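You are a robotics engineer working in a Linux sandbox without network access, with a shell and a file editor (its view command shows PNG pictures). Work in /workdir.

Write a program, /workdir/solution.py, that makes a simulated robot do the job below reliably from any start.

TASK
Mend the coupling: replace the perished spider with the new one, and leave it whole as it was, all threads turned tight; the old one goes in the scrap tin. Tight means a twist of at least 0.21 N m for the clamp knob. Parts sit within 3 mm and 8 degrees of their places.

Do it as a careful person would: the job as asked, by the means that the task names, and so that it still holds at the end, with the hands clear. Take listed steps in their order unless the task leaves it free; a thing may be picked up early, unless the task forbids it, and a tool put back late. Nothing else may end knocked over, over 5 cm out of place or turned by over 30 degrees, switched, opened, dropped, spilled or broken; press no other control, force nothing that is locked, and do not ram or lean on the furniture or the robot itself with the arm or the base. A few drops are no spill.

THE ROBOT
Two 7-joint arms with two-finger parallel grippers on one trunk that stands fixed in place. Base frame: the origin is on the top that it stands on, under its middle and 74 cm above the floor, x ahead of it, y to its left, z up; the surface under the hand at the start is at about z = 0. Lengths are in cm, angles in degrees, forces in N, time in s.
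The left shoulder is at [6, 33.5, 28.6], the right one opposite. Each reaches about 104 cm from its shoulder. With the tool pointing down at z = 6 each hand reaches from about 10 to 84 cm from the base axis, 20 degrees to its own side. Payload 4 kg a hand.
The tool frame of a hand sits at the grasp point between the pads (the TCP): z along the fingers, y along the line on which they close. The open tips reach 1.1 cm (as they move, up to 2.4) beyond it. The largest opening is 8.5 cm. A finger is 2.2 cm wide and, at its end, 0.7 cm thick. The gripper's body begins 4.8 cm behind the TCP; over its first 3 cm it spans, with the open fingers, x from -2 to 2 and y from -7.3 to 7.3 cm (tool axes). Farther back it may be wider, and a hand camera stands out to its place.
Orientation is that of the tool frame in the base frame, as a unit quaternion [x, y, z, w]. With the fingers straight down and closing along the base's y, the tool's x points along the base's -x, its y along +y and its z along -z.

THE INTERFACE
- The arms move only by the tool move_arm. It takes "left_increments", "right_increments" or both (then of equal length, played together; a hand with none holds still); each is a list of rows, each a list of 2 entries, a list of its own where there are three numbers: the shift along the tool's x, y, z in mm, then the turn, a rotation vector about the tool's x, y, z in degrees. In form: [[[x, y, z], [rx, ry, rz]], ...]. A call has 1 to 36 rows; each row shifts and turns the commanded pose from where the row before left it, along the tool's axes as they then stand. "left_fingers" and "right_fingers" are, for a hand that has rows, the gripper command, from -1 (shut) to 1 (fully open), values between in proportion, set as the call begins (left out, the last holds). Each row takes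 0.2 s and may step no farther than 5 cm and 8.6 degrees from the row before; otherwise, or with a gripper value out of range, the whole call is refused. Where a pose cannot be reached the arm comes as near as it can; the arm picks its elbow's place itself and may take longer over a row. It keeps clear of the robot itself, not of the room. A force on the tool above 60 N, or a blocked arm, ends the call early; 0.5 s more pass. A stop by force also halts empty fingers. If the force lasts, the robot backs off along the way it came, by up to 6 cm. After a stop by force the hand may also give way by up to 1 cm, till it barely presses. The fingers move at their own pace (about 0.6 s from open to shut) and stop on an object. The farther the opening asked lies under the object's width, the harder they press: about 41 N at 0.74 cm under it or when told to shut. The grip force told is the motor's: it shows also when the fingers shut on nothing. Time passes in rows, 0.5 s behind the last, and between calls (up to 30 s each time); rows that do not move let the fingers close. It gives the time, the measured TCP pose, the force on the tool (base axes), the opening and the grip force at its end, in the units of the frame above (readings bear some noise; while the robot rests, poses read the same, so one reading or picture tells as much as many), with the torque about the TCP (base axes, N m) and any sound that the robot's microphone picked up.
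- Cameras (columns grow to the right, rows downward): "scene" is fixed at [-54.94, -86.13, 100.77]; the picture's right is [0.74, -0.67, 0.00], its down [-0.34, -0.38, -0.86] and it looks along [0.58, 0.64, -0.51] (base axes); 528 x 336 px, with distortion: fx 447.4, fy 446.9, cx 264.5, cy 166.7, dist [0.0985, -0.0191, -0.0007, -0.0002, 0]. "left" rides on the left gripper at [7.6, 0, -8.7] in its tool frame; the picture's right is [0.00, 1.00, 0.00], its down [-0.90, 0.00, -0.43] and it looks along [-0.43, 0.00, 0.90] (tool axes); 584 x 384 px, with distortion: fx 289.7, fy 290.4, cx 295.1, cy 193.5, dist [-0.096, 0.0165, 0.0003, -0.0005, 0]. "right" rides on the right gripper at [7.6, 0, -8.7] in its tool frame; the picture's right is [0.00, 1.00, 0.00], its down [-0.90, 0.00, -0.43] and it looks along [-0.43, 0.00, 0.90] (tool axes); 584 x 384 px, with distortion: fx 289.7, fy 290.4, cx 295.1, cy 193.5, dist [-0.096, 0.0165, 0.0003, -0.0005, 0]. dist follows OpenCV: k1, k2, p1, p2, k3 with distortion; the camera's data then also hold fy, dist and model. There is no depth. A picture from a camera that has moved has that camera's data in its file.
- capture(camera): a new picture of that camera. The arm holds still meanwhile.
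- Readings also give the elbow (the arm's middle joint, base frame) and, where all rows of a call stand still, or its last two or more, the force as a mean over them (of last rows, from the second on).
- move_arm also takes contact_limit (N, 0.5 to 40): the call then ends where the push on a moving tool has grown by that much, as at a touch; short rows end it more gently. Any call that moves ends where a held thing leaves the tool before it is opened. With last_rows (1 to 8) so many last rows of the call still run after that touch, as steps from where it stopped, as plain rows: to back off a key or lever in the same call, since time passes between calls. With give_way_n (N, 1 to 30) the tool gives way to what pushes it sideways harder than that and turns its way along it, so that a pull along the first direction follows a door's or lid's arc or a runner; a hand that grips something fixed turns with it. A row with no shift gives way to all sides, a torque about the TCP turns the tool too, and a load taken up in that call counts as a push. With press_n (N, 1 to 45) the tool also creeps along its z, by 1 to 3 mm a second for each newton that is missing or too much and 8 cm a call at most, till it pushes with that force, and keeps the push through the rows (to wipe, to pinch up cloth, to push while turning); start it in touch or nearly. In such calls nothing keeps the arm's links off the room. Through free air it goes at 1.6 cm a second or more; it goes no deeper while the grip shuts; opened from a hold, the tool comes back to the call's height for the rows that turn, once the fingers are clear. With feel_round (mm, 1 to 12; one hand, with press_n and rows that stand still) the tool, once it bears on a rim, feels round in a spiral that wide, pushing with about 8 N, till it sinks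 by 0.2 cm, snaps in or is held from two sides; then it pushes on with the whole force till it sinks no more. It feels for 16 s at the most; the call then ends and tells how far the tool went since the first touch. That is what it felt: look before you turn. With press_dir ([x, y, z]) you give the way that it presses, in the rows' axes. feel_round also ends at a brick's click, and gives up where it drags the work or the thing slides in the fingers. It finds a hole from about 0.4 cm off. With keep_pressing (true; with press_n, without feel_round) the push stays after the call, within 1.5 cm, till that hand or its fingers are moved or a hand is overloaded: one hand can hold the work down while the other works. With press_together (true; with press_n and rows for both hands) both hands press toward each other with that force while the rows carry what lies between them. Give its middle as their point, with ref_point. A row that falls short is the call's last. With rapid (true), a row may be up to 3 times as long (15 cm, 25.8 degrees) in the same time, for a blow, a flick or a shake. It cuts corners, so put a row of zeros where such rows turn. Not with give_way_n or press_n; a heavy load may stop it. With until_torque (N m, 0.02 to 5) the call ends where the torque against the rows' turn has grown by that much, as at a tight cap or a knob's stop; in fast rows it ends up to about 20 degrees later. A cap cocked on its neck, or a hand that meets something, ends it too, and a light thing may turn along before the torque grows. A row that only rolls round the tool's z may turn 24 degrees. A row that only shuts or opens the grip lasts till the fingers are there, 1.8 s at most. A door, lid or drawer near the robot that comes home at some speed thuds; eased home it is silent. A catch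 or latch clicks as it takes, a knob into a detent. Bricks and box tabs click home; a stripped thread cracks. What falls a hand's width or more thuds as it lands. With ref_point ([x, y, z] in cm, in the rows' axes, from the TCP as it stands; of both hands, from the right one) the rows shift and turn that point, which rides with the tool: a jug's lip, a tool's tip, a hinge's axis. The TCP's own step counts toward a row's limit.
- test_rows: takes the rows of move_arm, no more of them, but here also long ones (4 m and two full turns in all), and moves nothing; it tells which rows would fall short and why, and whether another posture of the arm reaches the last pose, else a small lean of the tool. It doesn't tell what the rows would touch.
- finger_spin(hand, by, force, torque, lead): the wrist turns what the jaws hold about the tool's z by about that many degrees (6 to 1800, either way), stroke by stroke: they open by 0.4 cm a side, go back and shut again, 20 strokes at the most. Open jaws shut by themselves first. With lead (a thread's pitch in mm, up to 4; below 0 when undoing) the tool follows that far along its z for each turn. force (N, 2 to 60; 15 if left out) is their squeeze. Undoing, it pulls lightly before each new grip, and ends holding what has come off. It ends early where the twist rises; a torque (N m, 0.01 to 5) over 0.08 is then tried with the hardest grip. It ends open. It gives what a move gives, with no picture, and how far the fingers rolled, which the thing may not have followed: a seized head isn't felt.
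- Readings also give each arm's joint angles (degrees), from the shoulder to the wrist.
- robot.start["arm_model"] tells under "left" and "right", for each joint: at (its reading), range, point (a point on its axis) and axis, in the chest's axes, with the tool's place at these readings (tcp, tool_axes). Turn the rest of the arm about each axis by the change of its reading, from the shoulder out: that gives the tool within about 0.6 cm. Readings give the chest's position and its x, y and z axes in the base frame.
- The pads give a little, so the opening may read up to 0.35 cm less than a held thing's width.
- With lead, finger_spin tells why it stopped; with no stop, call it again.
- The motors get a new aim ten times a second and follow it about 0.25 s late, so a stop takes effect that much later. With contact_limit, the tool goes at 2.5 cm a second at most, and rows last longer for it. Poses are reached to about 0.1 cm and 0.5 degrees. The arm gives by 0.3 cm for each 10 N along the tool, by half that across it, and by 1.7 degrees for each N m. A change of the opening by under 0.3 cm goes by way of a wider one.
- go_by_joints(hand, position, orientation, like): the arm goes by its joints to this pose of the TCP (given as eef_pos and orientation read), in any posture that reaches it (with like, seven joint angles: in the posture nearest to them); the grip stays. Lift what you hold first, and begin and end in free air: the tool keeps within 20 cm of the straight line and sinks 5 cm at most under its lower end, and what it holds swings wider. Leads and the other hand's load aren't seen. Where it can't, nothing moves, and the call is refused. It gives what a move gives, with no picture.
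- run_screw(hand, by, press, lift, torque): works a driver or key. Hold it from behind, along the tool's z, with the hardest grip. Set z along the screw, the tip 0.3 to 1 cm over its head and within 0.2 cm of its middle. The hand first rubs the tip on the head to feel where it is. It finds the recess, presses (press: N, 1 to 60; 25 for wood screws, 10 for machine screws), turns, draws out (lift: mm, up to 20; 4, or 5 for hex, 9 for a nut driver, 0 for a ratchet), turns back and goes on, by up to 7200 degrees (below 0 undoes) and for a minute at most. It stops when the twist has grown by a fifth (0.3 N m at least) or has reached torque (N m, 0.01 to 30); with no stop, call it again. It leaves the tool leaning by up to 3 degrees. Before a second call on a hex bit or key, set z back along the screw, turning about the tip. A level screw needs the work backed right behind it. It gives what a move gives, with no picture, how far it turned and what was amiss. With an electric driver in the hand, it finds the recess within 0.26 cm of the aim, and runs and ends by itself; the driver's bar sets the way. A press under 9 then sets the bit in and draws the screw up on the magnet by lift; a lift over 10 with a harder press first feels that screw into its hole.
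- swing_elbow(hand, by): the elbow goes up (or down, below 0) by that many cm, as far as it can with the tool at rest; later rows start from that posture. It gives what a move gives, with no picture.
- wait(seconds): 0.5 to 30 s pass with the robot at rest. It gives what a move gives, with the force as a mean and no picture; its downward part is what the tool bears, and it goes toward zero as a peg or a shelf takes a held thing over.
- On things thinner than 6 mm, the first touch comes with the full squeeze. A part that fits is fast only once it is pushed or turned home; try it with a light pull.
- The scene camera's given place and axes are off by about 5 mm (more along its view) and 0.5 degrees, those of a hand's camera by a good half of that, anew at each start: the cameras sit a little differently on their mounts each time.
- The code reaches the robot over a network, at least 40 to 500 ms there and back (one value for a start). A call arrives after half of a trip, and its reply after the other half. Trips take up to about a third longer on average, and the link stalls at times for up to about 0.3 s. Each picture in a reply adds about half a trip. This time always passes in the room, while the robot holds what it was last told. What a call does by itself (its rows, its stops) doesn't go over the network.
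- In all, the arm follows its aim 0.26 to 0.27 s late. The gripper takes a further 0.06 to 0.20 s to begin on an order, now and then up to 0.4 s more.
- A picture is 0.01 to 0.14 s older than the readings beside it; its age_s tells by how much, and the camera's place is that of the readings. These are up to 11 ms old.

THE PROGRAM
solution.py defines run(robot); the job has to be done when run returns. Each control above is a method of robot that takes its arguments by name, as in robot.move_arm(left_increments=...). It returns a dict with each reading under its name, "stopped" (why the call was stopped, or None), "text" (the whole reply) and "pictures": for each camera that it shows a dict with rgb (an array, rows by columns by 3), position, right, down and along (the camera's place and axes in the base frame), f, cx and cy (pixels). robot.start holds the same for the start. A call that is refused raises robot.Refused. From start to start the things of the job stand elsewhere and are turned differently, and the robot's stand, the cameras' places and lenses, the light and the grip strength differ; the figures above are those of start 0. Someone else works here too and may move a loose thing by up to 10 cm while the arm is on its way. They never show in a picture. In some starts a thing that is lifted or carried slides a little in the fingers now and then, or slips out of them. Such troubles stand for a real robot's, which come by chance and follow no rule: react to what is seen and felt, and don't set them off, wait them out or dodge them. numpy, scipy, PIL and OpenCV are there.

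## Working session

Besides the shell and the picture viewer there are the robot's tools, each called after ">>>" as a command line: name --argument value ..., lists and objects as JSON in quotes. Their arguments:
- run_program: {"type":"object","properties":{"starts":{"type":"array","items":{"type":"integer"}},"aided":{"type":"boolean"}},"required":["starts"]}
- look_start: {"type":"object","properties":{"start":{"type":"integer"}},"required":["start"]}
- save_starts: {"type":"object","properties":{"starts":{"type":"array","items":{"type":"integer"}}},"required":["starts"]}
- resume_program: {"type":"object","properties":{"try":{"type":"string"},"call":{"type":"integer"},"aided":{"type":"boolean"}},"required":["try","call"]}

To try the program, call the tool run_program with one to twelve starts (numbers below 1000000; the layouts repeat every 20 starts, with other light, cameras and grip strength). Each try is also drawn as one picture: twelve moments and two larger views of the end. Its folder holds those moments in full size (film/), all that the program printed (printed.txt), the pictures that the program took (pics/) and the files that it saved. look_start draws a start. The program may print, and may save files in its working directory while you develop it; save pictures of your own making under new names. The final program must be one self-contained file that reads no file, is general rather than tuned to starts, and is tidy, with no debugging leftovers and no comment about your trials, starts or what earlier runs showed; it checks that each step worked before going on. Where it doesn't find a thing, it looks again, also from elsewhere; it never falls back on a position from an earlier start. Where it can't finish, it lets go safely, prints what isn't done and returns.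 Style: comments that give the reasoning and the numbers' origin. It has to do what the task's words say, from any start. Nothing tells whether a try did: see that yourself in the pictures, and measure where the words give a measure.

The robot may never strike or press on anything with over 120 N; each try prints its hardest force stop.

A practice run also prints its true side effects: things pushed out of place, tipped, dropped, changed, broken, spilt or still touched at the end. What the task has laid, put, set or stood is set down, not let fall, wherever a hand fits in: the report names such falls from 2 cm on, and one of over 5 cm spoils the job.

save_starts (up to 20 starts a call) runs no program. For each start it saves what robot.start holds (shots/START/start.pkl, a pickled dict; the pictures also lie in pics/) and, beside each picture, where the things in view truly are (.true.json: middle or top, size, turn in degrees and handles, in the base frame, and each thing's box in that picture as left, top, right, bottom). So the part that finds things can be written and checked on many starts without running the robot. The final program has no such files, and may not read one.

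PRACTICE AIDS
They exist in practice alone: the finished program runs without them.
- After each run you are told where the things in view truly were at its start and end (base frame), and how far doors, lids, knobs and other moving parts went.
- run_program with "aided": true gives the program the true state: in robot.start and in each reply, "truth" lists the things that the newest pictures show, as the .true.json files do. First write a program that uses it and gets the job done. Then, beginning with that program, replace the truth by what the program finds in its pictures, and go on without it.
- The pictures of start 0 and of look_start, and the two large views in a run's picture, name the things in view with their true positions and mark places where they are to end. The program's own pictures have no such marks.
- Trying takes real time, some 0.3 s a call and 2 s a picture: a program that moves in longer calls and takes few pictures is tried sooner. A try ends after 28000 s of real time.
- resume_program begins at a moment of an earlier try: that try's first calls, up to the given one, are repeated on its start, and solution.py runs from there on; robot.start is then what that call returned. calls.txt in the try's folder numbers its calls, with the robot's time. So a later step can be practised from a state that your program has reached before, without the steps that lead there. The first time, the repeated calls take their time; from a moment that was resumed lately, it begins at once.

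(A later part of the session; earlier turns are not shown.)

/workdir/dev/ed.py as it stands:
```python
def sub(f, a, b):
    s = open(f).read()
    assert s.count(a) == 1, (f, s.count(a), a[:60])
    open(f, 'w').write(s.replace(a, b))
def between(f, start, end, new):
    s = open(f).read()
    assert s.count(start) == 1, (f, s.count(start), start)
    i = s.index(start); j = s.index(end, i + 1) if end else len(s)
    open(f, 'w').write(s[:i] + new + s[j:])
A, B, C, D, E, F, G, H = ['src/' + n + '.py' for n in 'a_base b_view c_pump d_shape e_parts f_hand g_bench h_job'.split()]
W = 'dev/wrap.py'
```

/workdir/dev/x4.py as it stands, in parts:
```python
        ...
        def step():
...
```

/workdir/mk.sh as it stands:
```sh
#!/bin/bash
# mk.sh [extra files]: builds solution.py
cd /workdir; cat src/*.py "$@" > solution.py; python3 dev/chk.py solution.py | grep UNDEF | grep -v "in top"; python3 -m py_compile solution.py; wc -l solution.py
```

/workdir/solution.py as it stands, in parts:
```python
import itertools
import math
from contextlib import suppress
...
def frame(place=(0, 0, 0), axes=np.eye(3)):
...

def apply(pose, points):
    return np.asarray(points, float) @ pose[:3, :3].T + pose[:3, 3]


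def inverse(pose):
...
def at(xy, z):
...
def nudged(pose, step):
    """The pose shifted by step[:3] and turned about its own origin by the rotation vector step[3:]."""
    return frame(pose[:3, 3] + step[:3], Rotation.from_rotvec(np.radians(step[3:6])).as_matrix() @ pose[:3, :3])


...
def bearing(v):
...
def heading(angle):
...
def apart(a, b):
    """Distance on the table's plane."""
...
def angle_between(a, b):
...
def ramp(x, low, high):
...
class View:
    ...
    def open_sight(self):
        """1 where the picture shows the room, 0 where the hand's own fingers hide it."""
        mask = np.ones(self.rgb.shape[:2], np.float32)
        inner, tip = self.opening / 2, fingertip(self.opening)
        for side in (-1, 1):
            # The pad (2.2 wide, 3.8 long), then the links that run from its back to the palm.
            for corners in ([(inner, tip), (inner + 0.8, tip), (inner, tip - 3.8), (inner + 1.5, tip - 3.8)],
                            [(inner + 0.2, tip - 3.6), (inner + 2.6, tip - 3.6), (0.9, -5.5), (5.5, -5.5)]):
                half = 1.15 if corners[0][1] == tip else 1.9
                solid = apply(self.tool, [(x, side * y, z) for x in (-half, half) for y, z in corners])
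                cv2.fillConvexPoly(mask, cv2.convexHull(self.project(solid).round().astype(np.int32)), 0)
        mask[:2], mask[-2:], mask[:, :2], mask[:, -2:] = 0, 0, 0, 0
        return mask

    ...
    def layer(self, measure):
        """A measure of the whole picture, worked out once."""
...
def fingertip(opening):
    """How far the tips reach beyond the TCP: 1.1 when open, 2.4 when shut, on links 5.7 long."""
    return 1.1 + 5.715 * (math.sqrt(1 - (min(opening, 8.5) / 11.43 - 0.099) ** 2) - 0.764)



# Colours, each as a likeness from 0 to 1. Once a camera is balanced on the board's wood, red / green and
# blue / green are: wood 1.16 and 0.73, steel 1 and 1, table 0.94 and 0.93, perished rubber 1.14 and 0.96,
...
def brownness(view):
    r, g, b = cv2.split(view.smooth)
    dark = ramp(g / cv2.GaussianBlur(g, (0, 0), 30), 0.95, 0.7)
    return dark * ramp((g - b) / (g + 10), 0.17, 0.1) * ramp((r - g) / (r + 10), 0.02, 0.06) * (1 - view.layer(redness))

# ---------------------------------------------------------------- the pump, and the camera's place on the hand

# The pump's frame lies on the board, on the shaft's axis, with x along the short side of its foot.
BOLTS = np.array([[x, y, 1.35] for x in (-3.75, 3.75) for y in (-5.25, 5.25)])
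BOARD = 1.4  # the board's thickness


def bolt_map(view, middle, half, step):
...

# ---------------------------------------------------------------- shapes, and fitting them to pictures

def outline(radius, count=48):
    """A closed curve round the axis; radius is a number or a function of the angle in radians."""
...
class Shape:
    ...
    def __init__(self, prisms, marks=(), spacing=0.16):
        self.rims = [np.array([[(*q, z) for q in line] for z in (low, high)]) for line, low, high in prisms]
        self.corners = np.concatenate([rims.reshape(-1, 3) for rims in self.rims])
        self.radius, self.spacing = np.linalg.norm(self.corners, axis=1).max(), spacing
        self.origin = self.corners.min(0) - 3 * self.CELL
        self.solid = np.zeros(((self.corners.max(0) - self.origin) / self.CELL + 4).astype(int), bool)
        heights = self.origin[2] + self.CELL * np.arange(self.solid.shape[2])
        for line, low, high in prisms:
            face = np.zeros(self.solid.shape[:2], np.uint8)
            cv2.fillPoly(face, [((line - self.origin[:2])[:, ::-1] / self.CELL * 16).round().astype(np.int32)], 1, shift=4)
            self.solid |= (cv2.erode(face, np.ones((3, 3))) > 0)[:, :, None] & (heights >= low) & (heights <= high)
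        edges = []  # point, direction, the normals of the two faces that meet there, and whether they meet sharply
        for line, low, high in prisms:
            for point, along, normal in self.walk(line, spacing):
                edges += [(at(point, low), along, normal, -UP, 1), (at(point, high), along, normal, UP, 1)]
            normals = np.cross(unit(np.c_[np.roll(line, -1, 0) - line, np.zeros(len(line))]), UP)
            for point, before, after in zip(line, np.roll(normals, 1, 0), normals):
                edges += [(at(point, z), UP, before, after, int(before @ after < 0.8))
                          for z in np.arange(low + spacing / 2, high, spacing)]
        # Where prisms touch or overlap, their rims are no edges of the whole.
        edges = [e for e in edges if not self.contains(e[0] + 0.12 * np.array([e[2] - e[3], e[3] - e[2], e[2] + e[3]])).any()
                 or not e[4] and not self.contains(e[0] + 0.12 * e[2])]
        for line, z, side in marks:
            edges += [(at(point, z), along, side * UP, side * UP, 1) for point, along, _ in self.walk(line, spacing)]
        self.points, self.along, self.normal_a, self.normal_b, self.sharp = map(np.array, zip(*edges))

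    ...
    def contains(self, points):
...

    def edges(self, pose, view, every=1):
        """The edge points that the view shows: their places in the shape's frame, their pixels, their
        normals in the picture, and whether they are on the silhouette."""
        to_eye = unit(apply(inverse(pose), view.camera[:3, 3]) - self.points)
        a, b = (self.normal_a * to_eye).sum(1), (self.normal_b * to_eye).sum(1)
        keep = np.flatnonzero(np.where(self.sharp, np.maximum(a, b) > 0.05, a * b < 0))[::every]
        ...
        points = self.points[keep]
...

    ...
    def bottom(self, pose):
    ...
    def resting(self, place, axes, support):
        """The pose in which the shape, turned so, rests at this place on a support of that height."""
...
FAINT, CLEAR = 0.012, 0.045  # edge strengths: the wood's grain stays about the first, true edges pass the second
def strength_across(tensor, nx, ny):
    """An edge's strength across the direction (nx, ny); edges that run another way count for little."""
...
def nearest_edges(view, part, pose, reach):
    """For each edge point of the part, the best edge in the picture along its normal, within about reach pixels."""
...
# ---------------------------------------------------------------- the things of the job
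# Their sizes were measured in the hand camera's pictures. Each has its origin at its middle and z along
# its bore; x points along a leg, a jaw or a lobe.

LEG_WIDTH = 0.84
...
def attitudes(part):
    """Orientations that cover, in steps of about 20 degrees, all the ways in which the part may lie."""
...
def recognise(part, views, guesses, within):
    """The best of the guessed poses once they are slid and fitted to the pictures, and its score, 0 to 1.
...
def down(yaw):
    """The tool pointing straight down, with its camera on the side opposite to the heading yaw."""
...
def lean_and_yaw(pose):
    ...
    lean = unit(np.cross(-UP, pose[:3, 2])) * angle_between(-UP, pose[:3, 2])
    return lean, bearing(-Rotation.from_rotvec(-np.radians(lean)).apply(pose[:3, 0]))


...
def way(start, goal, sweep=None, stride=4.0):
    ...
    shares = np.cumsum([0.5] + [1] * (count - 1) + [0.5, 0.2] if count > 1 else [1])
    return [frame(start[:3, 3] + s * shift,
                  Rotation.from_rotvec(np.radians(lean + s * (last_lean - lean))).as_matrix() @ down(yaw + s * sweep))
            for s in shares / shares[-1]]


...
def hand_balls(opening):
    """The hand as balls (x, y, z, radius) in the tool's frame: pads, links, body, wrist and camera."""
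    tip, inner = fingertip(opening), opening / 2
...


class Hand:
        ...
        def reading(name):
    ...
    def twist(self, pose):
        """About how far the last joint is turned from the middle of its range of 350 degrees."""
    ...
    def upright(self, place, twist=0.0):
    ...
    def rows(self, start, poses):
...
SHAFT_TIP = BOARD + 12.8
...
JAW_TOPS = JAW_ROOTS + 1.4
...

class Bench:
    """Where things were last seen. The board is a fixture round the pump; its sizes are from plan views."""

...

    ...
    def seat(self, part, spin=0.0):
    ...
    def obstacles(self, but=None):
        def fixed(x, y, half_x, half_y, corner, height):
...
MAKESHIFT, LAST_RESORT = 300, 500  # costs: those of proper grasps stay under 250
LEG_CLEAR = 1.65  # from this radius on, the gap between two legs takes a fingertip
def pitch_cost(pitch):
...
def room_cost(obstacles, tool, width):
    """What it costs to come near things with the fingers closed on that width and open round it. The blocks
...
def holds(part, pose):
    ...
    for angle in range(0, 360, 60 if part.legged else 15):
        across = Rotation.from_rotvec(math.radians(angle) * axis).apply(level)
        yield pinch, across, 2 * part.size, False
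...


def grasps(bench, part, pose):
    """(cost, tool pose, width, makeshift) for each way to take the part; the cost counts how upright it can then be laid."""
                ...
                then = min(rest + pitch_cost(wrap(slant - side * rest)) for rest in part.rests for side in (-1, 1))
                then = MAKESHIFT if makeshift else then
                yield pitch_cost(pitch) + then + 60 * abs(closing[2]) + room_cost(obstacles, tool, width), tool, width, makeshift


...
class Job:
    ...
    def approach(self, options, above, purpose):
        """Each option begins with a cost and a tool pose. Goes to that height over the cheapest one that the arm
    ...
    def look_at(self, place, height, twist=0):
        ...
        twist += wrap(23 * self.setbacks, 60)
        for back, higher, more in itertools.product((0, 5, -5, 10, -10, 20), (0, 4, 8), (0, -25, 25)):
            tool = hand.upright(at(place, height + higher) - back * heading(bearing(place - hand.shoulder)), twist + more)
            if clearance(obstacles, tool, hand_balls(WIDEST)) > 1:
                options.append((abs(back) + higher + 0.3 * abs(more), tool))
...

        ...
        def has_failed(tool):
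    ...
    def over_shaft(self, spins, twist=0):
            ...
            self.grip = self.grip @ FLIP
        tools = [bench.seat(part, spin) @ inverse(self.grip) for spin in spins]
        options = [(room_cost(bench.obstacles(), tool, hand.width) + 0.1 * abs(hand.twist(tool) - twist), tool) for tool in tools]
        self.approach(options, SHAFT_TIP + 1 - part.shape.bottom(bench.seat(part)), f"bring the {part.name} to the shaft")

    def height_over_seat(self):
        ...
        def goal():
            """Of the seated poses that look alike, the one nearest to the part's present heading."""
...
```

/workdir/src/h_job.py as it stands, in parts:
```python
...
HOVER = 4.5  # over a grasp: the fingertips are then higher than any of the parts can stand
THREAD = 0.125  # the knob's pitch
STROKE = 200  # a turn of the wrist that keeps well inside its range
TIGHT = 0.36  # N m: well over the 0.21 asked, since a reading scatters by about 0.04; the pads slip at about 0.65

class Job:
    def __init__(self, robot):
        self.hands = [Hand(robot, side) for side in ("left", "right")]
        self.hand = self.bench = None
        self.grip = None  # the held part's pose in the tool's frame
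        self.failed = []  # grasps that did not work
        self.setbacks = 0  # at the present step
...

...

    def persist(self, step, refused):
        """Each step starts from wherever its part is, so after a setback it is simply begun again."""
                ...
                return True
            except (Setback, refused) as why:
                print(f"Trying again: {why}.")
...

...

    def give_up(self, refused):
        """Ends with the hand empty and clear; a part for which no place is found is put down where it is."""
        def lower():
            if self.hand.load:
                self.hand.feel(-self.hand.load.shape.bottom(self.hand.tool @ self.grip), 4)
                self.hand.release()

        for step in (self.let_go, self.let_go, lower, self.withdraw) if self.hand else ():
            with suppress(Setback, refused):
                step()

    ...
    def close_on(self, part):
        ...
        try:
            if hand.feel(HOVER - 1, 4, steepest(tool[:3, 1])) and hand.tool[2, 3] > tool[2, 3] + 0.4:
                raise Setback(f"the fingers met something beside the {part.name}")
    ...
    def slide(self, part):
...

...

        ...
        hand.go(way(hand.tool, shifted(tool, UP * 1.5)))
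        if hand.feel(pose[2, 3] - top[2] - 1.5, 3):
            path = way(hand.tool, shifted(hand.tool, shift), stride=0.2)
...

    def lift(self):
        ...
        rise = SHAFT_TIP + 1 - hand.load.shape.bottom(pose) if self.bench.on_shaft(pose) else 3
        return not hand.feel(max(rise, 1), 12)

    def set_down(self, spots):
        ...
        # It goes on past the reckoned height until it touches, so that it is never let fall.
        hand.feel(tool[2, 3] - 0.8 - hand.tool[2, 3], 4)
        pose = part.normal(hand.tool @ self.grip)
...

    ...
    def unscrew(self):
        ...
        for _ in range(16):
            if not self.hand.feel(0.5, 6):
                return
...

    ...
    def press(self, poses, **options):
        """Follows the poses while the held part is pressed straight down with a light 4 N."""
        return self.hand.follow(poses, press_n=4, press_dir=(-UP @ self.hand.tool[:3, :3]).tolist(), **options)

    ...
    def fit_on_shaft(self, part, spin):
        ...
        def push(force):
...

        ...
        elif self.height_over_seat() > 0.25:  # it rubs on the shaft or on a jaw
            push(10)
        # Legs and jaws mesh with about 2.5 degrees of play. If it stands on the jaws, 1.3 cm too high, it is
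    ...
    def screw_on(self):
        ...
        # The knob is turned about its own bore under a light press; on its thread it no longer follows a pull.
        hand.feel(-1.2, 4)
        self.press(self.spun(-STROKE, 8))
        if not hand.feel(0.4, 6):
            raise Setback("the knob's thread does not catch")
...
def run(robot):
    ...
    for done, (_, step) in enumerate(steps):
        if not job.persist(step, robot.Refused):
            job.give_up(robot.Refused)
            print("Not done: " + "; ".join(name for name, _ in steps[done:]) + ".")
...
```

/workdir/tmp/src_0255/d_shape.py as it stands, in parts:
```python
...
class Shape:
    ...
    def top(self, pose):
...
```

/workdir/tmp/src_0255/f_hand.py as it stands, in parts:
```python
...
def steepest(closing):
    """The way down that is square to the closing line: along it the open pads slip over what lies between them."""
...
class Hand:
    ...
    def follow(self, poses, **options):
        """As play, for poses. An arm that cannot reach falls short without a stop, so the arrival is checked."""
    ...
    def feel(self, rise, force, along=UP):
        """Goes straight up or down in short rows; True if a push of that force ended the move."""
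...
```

```bash
cd /workdir; awk 'length>120{print FILENAME":"FNR": "length": "$0}' src/*.py; python3 dev/chk.py solution.py u | tail -20; python3 -c "import pyflakes" ; python3 -c "import pycodestyle"
```

```text
src/d_shape.py:34: 123:             cv2.fillPoly(face, [((line - self.origin[:2])[:, ::-1] / self.CELL * 16).round().astype(np.int32)], 1, shift=4)
src/d_shape.py:45: 125:         edges = [e for e in edges if not self.contains(e[0] + 0.12 * np.array([e[2] - e[3], e[3] - e[2], e[2] + e[3]])).any()
src/d_shape.py:149: 121:         matches = [(view, m) for view in views if (m := nearest_edges(view, part, nudged(pose, freedoms @ step), reach))]
src/d_shape.py:206: 124:     maps = [cv2.GaussianBlur(cv2.dilate(ramp(strength_across(tensor, *heading(a)[:2]), FAINT, 2 * CLEAR).astype(np.float32),
src/f_hand.py:47: 122:     return np.r_[goal[:3, 3] - start[:3, 3], np.degrees(Rotation.from_matrix(goal[:3, :3] @ start[:3, :3].T).as_rotvec())]
src/f_hand.py:76: 122:     rest = [(0, 0, -11, 4.2), (0, 0, -16, 5), (0, 0, -23, 5.5), (0, 0, -31, 6.5), (7.8, 0, -9.6, 2.8), (4.5, 0, -11, 2.5)]
src/f_hand.py:99: 127:         self.opening, self.torque, self.last_joint = reading("gripper_width"), reading("ft_torque"), reading("joint angles")[6]
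src/f_hand.py:130: 124:         return [[(10 * s[:3, 3]).tolist(), np.degrees(Rotation.from_matrix(s[:3, :3]).as_rotvec()).tolist()] for s in steps]
src/f_hand.py:134: 129:         return "every row is in reach" in self.robot.test_rows(**{f"{self.side}_increments": self.rows(self.tool, some)})["text"]
src/g_bench.py:69: 128:         blocks = [fixed(0, 0, 4.2, 5.7, 0.8, 1.5), fixed(0, 0, 6.2, 4.8, 0, 1.2), fixed(0, 0, 3.1, 7.6, 0, 1.2),  # foot, cleats
src/g_bench.py:76: 121:         blocks += [fixed(np.clip(fallen, 17.2, 19.4) + 0.45 * z + 30, 0, 30, 100, 0, z) for z in np.arange(0, 27, BOARD)]
src/g_bench.py:171: 121:             yield from [(pinch + LEG_CLEAR * across, side * np.cross(axis, across), LEG_WIDTH, True) for side in (-1, 1)]
src/g_bench.py:180: 125:     """(cost, tool pose, width, makeshift) for each way to take the part; the cost counts how upright it can then be laid."""
src/g_bench.py:198: 129:                 yield pitch_cost(pitch) + then + 60 * abs(closing[2]) + room_cost(obstacles, tool, width), tool, width, makeshift
src/h_job.py:111: 122:             tool = hand.upright(at(place, height + higher) - back * heading(bearing(place - hand.shoulder)), twist + more)
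src/h_job.py:208: 127:         found = [recognise(part, views, [part.shape.resting(spot, axes, support) for axes in attitudes(part)], 0.7 * part.size)
src/h_job.py:285: 127:             options = [(cost + LAST_RESORT * has_failed(tool), tool, *more) for cost, tool, *more in grasps(bench, part, pose)]
src/h_job.py:291: 127:             if max(turned_by, angle_between(pose[:3, 2], planned[:3, 2]) / 2) < 5 and apart(pose[:3, 3], planned[:3, 3]) < 0.7:
src/h_job.py:406: 130:         spots = np.array([[at(bench.shaft, JAW_TOPS) + r * heading(gap + 60 * k + a) for r in (1.7, 1.9, 2.1) for a in (-5, 0, 5)]
src/h_job.py:452: 130:         options = [(room_cost(bench.obstacles(), tool, hand.width) + 0.1 * abs(hand.twist(tool) - twist), tool) for tool in tools]
src/h_job.py:453: 122:         self.approach(options, SHAFT_TIP + 1 - part.shape.bottom(bench.seat(part)), f"bring the {part.name} to the shaft")
unused local widen in slide_to_edges
unused local leg in spider_shape
unused local jaw in hub_shape
unused local middle in blobs
unused local step in blobs
unused local inside in blobs
unused local around in blobs
unused local tip in hand_balls
unused local fallen in obstacles
unused local obstacles in candidates
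unused local closing in can_be_righted
unused local within in calibrate
unused local y in likely_places
unused local has_failed in close_on
unused local fits in slide
unused local k in read_jaws
unused local hand in over_shaft
unused local middle in spun
unused globals []
checkedTraceback (most recent call last):
  File "<string>", line 1, in <module>
    import pyflakes
ModuleNotFoundError: No module named 'pyflakes'
Traceback (most recent call last):
  File "<string>", line 1, in <module>
    import pycodestyle
ModuleNotFoundError: No module named 'pycodestyle'
```

```bash
cd /workdir; cat > tmp/e.py <<'EOF'
exec(open('dev/ed.py').read())
sub(A, 'import itertools\n', '''"""Mends the pump's jaw coupling.

On the pump's upright shaft sit, from below: a fixed hub, the perished spider, the pulley hub and the clamp
knob. One arm unscrews the knob, lays it and the pulley hub on the board, lays the old spider in the scrap
tin, and builds the stack up again round the new spider.

Everything is found in the pictures of that arm's camera, by fitting the parts' shapes to their edges. The
camera is first calibrated on the pump itself. Each step checks its own result, and begins from wherever its
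part then is, so a part that has slipped or been moved is searched for, set upright and taken again.
"""
import itertools
''')
sub(A, '''def apply(pose, points):''', '''def turn_about(vector):
    """The turn given by a rotation vector, as a matrix."""
    return Rotation.from_rotvec(np.radians(vector)).as_matrix()


def turn_vector(axes):
    return np.degrees(Rotation.from_matrix(axes).as_rotvec())


def apply(pose, points):''')
sub(A, 'Rotation.from_rotvec(np.radians(step[3:6])).as_matrix() @ pose[:3, :3]', 'turn_about(step[3:]) @ pose[:3, :3]')
sub(B, ''' - 0.764)



''', ''' - 0.764)


''')
sub(B, '''ramp((g - b) / (g + 10), 0.17, 0.1) * ramp((r - g) / (r + 10), 0.02, 0.06) * (1 - view.layer(redness))
''', '''ramp((g - b) / (g + 10), 0.17, 0.1) * ramp((r - g) / (r + 10), 0.02, 0.06) * (1 - view.layer(redness))
''')
sub(C, '''
# ---------------------------------------------------------------- the pump, and the camera's place on the hand

# The pump's frame lies on the board, on the shaft's axis, with x along the short side of its foot.
''', '''

# ---------------------------------------------------------------- the pump, and the camera's place on the hand
# The pump's frame lies on the board, on the shaft's axis, with x along the short side of its foot.
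# All sizes of the pump, the board and the parts were measured in the hand camera's pictures.

''')
sub(D, '''
# ---------------------------------------------------------------- shapes''', '''

# ---------------------------------------------------------------- shapes''')
sub(D, '''            cv2.fillPoly(face, [((line - self.origin[:2])[:, ::-1] / self.CELL * 16).round().astype(np.int32)], 1, shift=4)
''', '''            cells = (line - self.origin[:2])[:, ::-1] / self.CELL
            cv2.fillPoly(face, [(cells * 16).round().astype(np.int32)], 1, shift=4)
''')
sub(D, '''        # Where prisms touch or overlap, their rims are no edges of the whole.
        edges = [e for e in edges if not self.contains(e[0] + 0.12 * np.array([e[2] - e[3], e[3] - e[2], e[2] + e[3]])).any()
                 or not e[4] and not self.contains(e[0] + 0.12 * e[2])]
''', '''        edges = [edge for edge in edges if self.exposed(*edge)]
''')
sub(D, '''    def edges(self, pose, view, every=1):''', '''    def exposed(self, point, _, a, b, sharp):
        """Where prisms touch or overlap, their rims are no edges of the whole."""
        beside = self.contains(point + 0.12 * np.array([a - b, b - a, a + b]))
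        return not beside.any() or not (sharp or self.contains(point + 0.12 * a))

    def edges(self, pose, view, every=1):''')
sub(D, '''        matches = [(view, m) for view in views if (m := nearest_edges(view, part, nudged(pose, freedoms @ step), reach))]
''', '''        so_far = nudged(pose, freedoms @ step)
        matches = [(view, m) for view in views if (m := nearest_edges(view, part, so_far, reach))]
''')
sub(D, '''    maps = [cv2.GaussianBlur(cv2.dilate(ramp(strength_across(tensor, *heading(a)[:2]), FAINT, 2 * CLEAR).astype(np.float32),
                                        widen)[::shrink, ::shrink], (3, 3), 0.8) for a in range(0, 180, 15)]
''', '''    maps = [ramp(strength_across(tensor, *heading(a)[:2]), FAINT, 2 * CLEAR) for a in range(0, 180, 15)]
    maps = [cv2.GaussianBlur(cv2.dilate(m.astype(np.float32), widen)[::shrink, ::shrink], (3, 3), 0.8) for m in maps]
''')
sub(E, '''# Their sizes were measured in the hand camera's pictures. Each has its origin at its middle and z along
# its bore; x points along a leg, a jaw or a lobe.
''', '''# Each has its origin at its middle and z along its bore; x points along a leg, a jaw or a lobe.
''')
sub(F, 'bearing(-Rotation.from_rotvec(-np.radians(lean)).apply(pose[:3, 0]))', 'bearing(-turn_about(-lean) @ pose[:3, 0])')
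sub(F, 'np.degrees(Rotation.from_matrix(goal[:3, :3] @ start[:3, :3].T).as_rotvec())]', 'turn_vector(goal[:3, :3] @ start[:3, :3].T)]')
sub(F, '''    return [frame(start[:3, 3] + s * shift,
                  Rotation.from_rotvec(np.radians(lean + s * (last_lean - lean))).as_matrix() @ down(yaw + s * sweep))
''', '''    return [frame(start[:3, 3] + s * shift, turn_about(lean + s * (last_lean - lean)) @ down(yaw + s * sweep))
''')
sub(F, '''    """The hand as balls (x, y, z, radius) in the tool's frame: pads, links, body, wrist and camera."""''',
       '''    """The hand as balls (x, y, z, radius) in the tool's frame, after the gripper's given sizes."""''')
sub(F, '''    rest = [(0, 0, -11, 4.2), (0, 0, -16, 5), (0, 0, -23, 5.5), (0, 0, -31, 6.5), (7.8, 0, -9.6, 2.8), (4.5, 0, -11, 2.5)]
    return np.array([(x, side * y, z, r) for x, y, z, r in finger for side in (-1, 1)] + rest)
''', '''    wrist = [(0, 0, -11, 4.2), (0, 0, -16, 5), (0, 0, -23, 5.5), (0, 0, -31, 6.5)]
    camera = [(7.8, 0, -9.6, 2.8), (4.5, 0, -11, 2.5)]
    return np.array([(x, side * y, z, r) for x, y, z, r in finger for side in (-1, 1)] + wrist + camera)
''')
sub(F, '''        self.opening, self.torque, self.last_joint = reading("gripper_width"), reading("ft_torque"), reading("joint angles")[6]
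''', '''        self.opening, self.torque = reading("gripper_width"), reading("ft_torque")
        self.last_joint = reading("joint angles")[6]
''')
sub(F, 'np.degrees(Rotation.from_matrix(s[:3, :3]).as_rotvec()).tolist()', 'turn_vector(s[:3, :3]).tolist()')
sub(F, '''        return "every row is in reach" in self.robot.test_rows(**{f"{self.side}_increments": self.rows(self.tool, some)})["text"]
''', '''        reply = self.robot.test_rows(**{f"{self.side}_increments": self.rows(self.tool, some)})
        return "every row is in reach" in reply["text"]
''')
sub(G, '''        blocks = [fixed(0, 0, 4.2, 5.7, 0.8, 1.5), fixed(0, 0, 6.2, 4.8, 0, 1.2), fixed(0, 0, 3.1, 7.6, 0, 1.2),  # foot, cleats
                  fixed(0, 0, 0, 5.4, 1.5, 4.2), fixed(0, 0, 0, 0, 4.3, 5.2),  # ports, casing
                  fixed(0, 0, 0, 0, 2.2, JAW_TOPS - BOARD), fixed(0, 0, 0, 0, 0.4, SHAFT_TIP - BOARD),
''', '''        blocks = [fixed(0, 0, 4.2, 5.7, 0.8, 1.5),  # the pump's foot
                  fixed(0, 0, 6.2, 4.8, 0, 1.2), fixed(0, 0, 3.1, 7.6, 0, 1.2),  # cleats
                  fixed(0, 0, 0, 5.4, 1.5, 4.2), fixed(0, 0, 0, 0, 4.3, 5.2),  # ports, casing
                  fixed(0, 0, 0, 0, 2.2, JAW_TOPS - BOARD), fixed(0, 0, 0, 0, 0.4, SHAFT_TIP - BOARD),  # hub, shaft
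''')
sub(G, '''        blocks += [fixed(np.clip(fallen, 17.2, 19.4) + 0.45 * z + 30, 0, 30, 100, 0, z) for z in np.arange(0, 27, BOARD)]
''', '''        front = np.clip(fallen, 17.2, 19.4)
        blocks += [fixed(front + 0.45 * z + 30, 0, 30, 100, 0, z) for z in np.arange(0, 27, BOARD)]
''')
sub(G, '''class Bench:
    """Where things were last seen. The board is a fixture round the pump; its sizes are from plan views."""''',
'''class Bench:
    """Where things were last seen. The board, 31 by 72 cm, is a fixture with the pump in its middle."""''')
sub(G, 'Rotation.from_rotvec(math.radians(angle) * axis).apply(level)', 'turn_about(angle * axis) @ level')
sub(G, '''            yield from [(pinch + LEG_CLEAR * across, side * np.cross(axis, across), LEG_WIDTH, True) for side in (-1, 1)]
''', '''            for side in (-1, 1):
                yield pinch + LEG_CLEAR * across, side * np.cross(axis, across), LEG_WIDTH, True
''')
sub(G, '''    """(cost, tool pose, width, makeshift) for each way to take the part; the cost counts how upright it can then be laid."""
''', '''    """(cost, tool pose, width, makeshift) for each way to take the part. The cost also counts how far from
    upright it can then be laid."""
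''')
sub(G, '''                then = MAKESHIFT if makeshift else then
                yield pitch_cost(pitch) + then + 60 * abs(closing[2]) + room_cost(obstacles, tool, width), tool, width, makeshift
''', '''                cost = pitch_cost(pitch) + (MAKESHIFT if makeshift else then) + 60 * abs(closing[2])
                yield cost + room_cost(obstacles, tool, width), tool, width, makeshift
''')
sub(H, '''        for back, higher, more in itertools.product((0, 5, -5, 10, -10, 20), (0, 4, 8), (0, -25, 25)):
            tool = hand.upright(at(place, height + higher) - back * heading(bearing(place - hand.shoulder)), twist + more)
''', '''        outward = heading(bearing(place - hand.shoulder))
        for back, higher, more in itertools.product((0, 5, -5, 10, -10, 20), (0, 4, 8), (0, -25, 25)):
            tool = hand.upright(at(place, height + higher) - back * outward, twist + more)
''')
sub(H, '''        found = [recognise(part, views, [part.shape.resting(spot, axes, support) for axes in attitudes(part)], 0.7 * part.size)
                 for spot, support in spots[:4]]
''', '''        guesses = [[part.shape.resting(spot, axes, support) for axes in attitudes(part)] for spot, support in spots[:4]]
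        found = [recognise(part, views, poses, 0.7 * part.size) for poses in guesses]
''')
sub(H, '''            options = [(cost + LAST_RESORT * has_failed(tool), tool, *more) for cost, tool, *more in grasps(bench, part, pose)]
''', '''            options = [(cost + LAST_RESORT * has_failed(tool), tool, *more)
                       for cost, tool, *more in grasps(bench, part, pose)]
''')
sub(H, '''            if max(turned_by, angle_between(pose[:3, 2], planned[:3, 2]) / 2) < 5 and apart(pose[:3, 3], planned[:3, 3]) < 0.7:
''', '''            tipped_by = angle_between(pose[:3, 2], planned[:3, 2])
            if turned_by < 5 and tipped_by < 10 and apart(pose[:3, 3], planned[:3, 3]) < 0.7:
''')
sub(H, '''        spots = np.array([[at(bench.shaft, JAW_TOPS) + r * heading(gap + 60 * k + a) for r in (1.7, 1.9, 2.1) for a in (-5, 0, 5)]
                          for k in range(6)])
''', '''        spots = np.array([[at(bench.shaft, JAW_TOPS) + r * heading(gap + 60 * k + a)
                           for r in (1.7, 1.9, 2.1) for a in (-5, 0, 5)] for k in range(6)])
''')
sub(H, '''        tools = [bench.seat(part, spin) @ inverse(self.grip) for spin in spins]
        options = [(room_cost(bench.obstacles(), tool, hand.width) + 0.1 * abs(hand.twist(tool) - twist), tool) for tool in tools]
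        self.approach(options, SHAFT_TIP + 1 - part.shape.bottom(bench.seat(part)), f"bring the {part.name} to the shaft")
''', '''        obstacles, tools = bench.obstacles(), [bench.seat(part, spin) @ inverse(self.grip) for spin in spins]
        costs = [room_cost(obstacles, tool, hand.width) + 0.1 * abs(hand.twist(tool) - twist) for tool in tools]
        above = SHAFT_TIP + 1 - part.shape.bottom(bench.seat(part))
        self.approach(zip(costs, tools), above, f"bring the {part.name} to the shaft")
''')
EOF
python3 tmp/e.py; ./mk.sh; awk 'length>120{print FILENAME":"FNR": "length": "$0}' src/*.py; grep -n -B4 "^# -----" solution.py | grep -v "^--$" | cut -c1-100
```

```text
1607 solution.py
19-import numpy as np
20-from scipy.optimize import least_squares
21-from scipy.spatial.transform import Rotation
22-
23:# ---------------------------------------------------------------- geometry
99-def ramp(x, low, high):
100-    return np.clip((x - low) / (high - low), 0, 1)
101-
102-
103:# ---------------------------------------------------------------- pictures
204-    dark = ramp(g / cv2.GaussianBlur(g, (0, 0), 30), 0.95, 0.7)
205-    return dark * ramp((g - b) / (g + 10), 0.17, 0.1) * ramp((r - g) / (r + 10), 0.02, 0.06) * (
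206-
207-
208:# ---------------------------------------------------------------- the pump, and the camera's pl
295-    return *poses(x * sigma), float(np.median(np.abs(misses(x))))
296-
297-
298-
299:# ---------------------------------------------------------------- shapes, and fitting them to p
524-    return [pose for _, pose in sorted(results, key=lambda r: -r[0])]
525-
526-
527-
528:# ---------------------------------------------------------------- the things of the job
631-        found.append(recognise(part, views, [guess @ FLIP for guess in guesses], 1.0))
632-    return max(found, key=lambda f: f[1])
633-
634-
635:# ---------------------------------------------------------------- the hand
824-        count = math.ceil(abs(angle) / 24)
825-        return self.play([[[0.0, 0.0, 10 * pitch * angle / 360 / count], [0.0, 0.0, angle / coun
826-
827-
828:# ---------------------------------------------------------------- what stands on the bench
951-                best.append((cost, place))
952-        return best[:6]
953-
954-
955:# ---------------------------------------------------------------- ways to take a part and to la
1054-            tool, then = pose @ inverse(grip), 0 if can_be_righted(hand, obstacles, part, pose)
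1055-            yield cost + abs(slant) + then + pitch_cost(pitch) + room_cost(obstacles, tool, han
1056-
1057-
1058:# ---------------------------------------------------------------- the job
```

```bash
cd /workdir; cat > tmp/e.py <<'EOF'
exec(open('dev/ed.py').read())
import re
for f in (A,B,C,D,E,F,G,H):
    s=open(f).read().strip('\n')+'\n'
    open(f,'w').write(s if f==A else '\n\n'+s)
sub(H, '''        self.hand = self.bench = None
''', '''        self.hand = self.bench = None
        self.troubles = Setback, robot.Refused, ValueError  # the last from a fit to a picture that shows nothing
''')
sub(H, 'def persist(self, step, refused):', 'def persist(self, step):')
sub(H, 'except (Setback, refused) as why:', 'except self.troubles as why:')
sub(H, 'def give_up(self, refused):', 'def give_up(self):')
sub(H, 'with suppress(Setback, refused):', 'with suppress(*self.troubles):')
sub(H, 'job.persist(step, robot.Refused)', 'job.persist(step)')
sub(H, 'job.give_up(robot.Refused)', 'job.give_up()')
sub(H, '''THREAD = 0.125  # the knob's pitch
STROKE = 200  # a turn of the wrist that keeps well inside its range
''', '''TOUCH = 4  # N: a contact that stands clear of the readings' noise (about 1 N) and harms nothing
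FIRM = 10  # N: overcomes a bore's rubbing, yet far under what the pads hold with their squeeze of 41 N
THREAD = 0.125  # the knob's pitch, that of an M8 thread
STROKE = 200  # a turn of the wrist that keeps well inside its range of 350 degrees
''')
sub(H, 'self.hand.tool @ self.grip), 4)', 'self.hand.tool @ self.grip), TOUCH)')
sub(H, 'hand.feel(HOVER - 1, 4, steepest(tool[:3, 1]))', 'hand.feel(HOVER - 1, TOUCH, steepest(tool[:3, 1]))')
sub(H, 'hand.feel(pose[2, 3] - top[2] - 1.5, 3)', 'hand.feel(pose[2, 3] - top[2] - 1.5, TOUCH - 1)')
sub(H, 'hand.feel(max(rise, 1), 12)', 'hand.feel(max(rise, 1), FIRM + 2)')
sub(H, 'hand.feel(tool[2, 3] - 0.8 - hand.tool[2, 3], 4)', 'hand.feel(tool[2, 3] - 0.8 - hand.tool[2, 3], TOUCH)')
sub(H, 'self.hand.feel(0.5, 6)', 'self.hand.feel(0.5, TOUCH + 2)')
sub(H, '''is pressed straight down with a light 4 N."""
        return self.hand.follow(poses, press_n=4,''', '''is pressed lightly straight down."""
        return self.hand.follow(poses, press_n=TOUCH,''')
sub(H, '        push(5)\n', '        push(TOUCH + 1)\n')
s=open(H).read().replace('push(10)','push(FIRM)'); open(H,'w').write(s)
sub(H, 'hand.feel(-1.2, 4)', 'hand.feel(-1.2, TOUCH)')
sub(H, 'hand.feel(0.4, 6)', 'hand.feel(0.4, TOUCH + 2)')
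EOF
python3 tmp/e.py; ./mk.sh; awk 'length>120{print FILENAME":"FNR": "length": "$0}' src/*.py
```

```text
1608 solution.py
```

```bash
cd /workdir; ./mk.sh dev/wrap.py
```

```text
1699 solution.py
```

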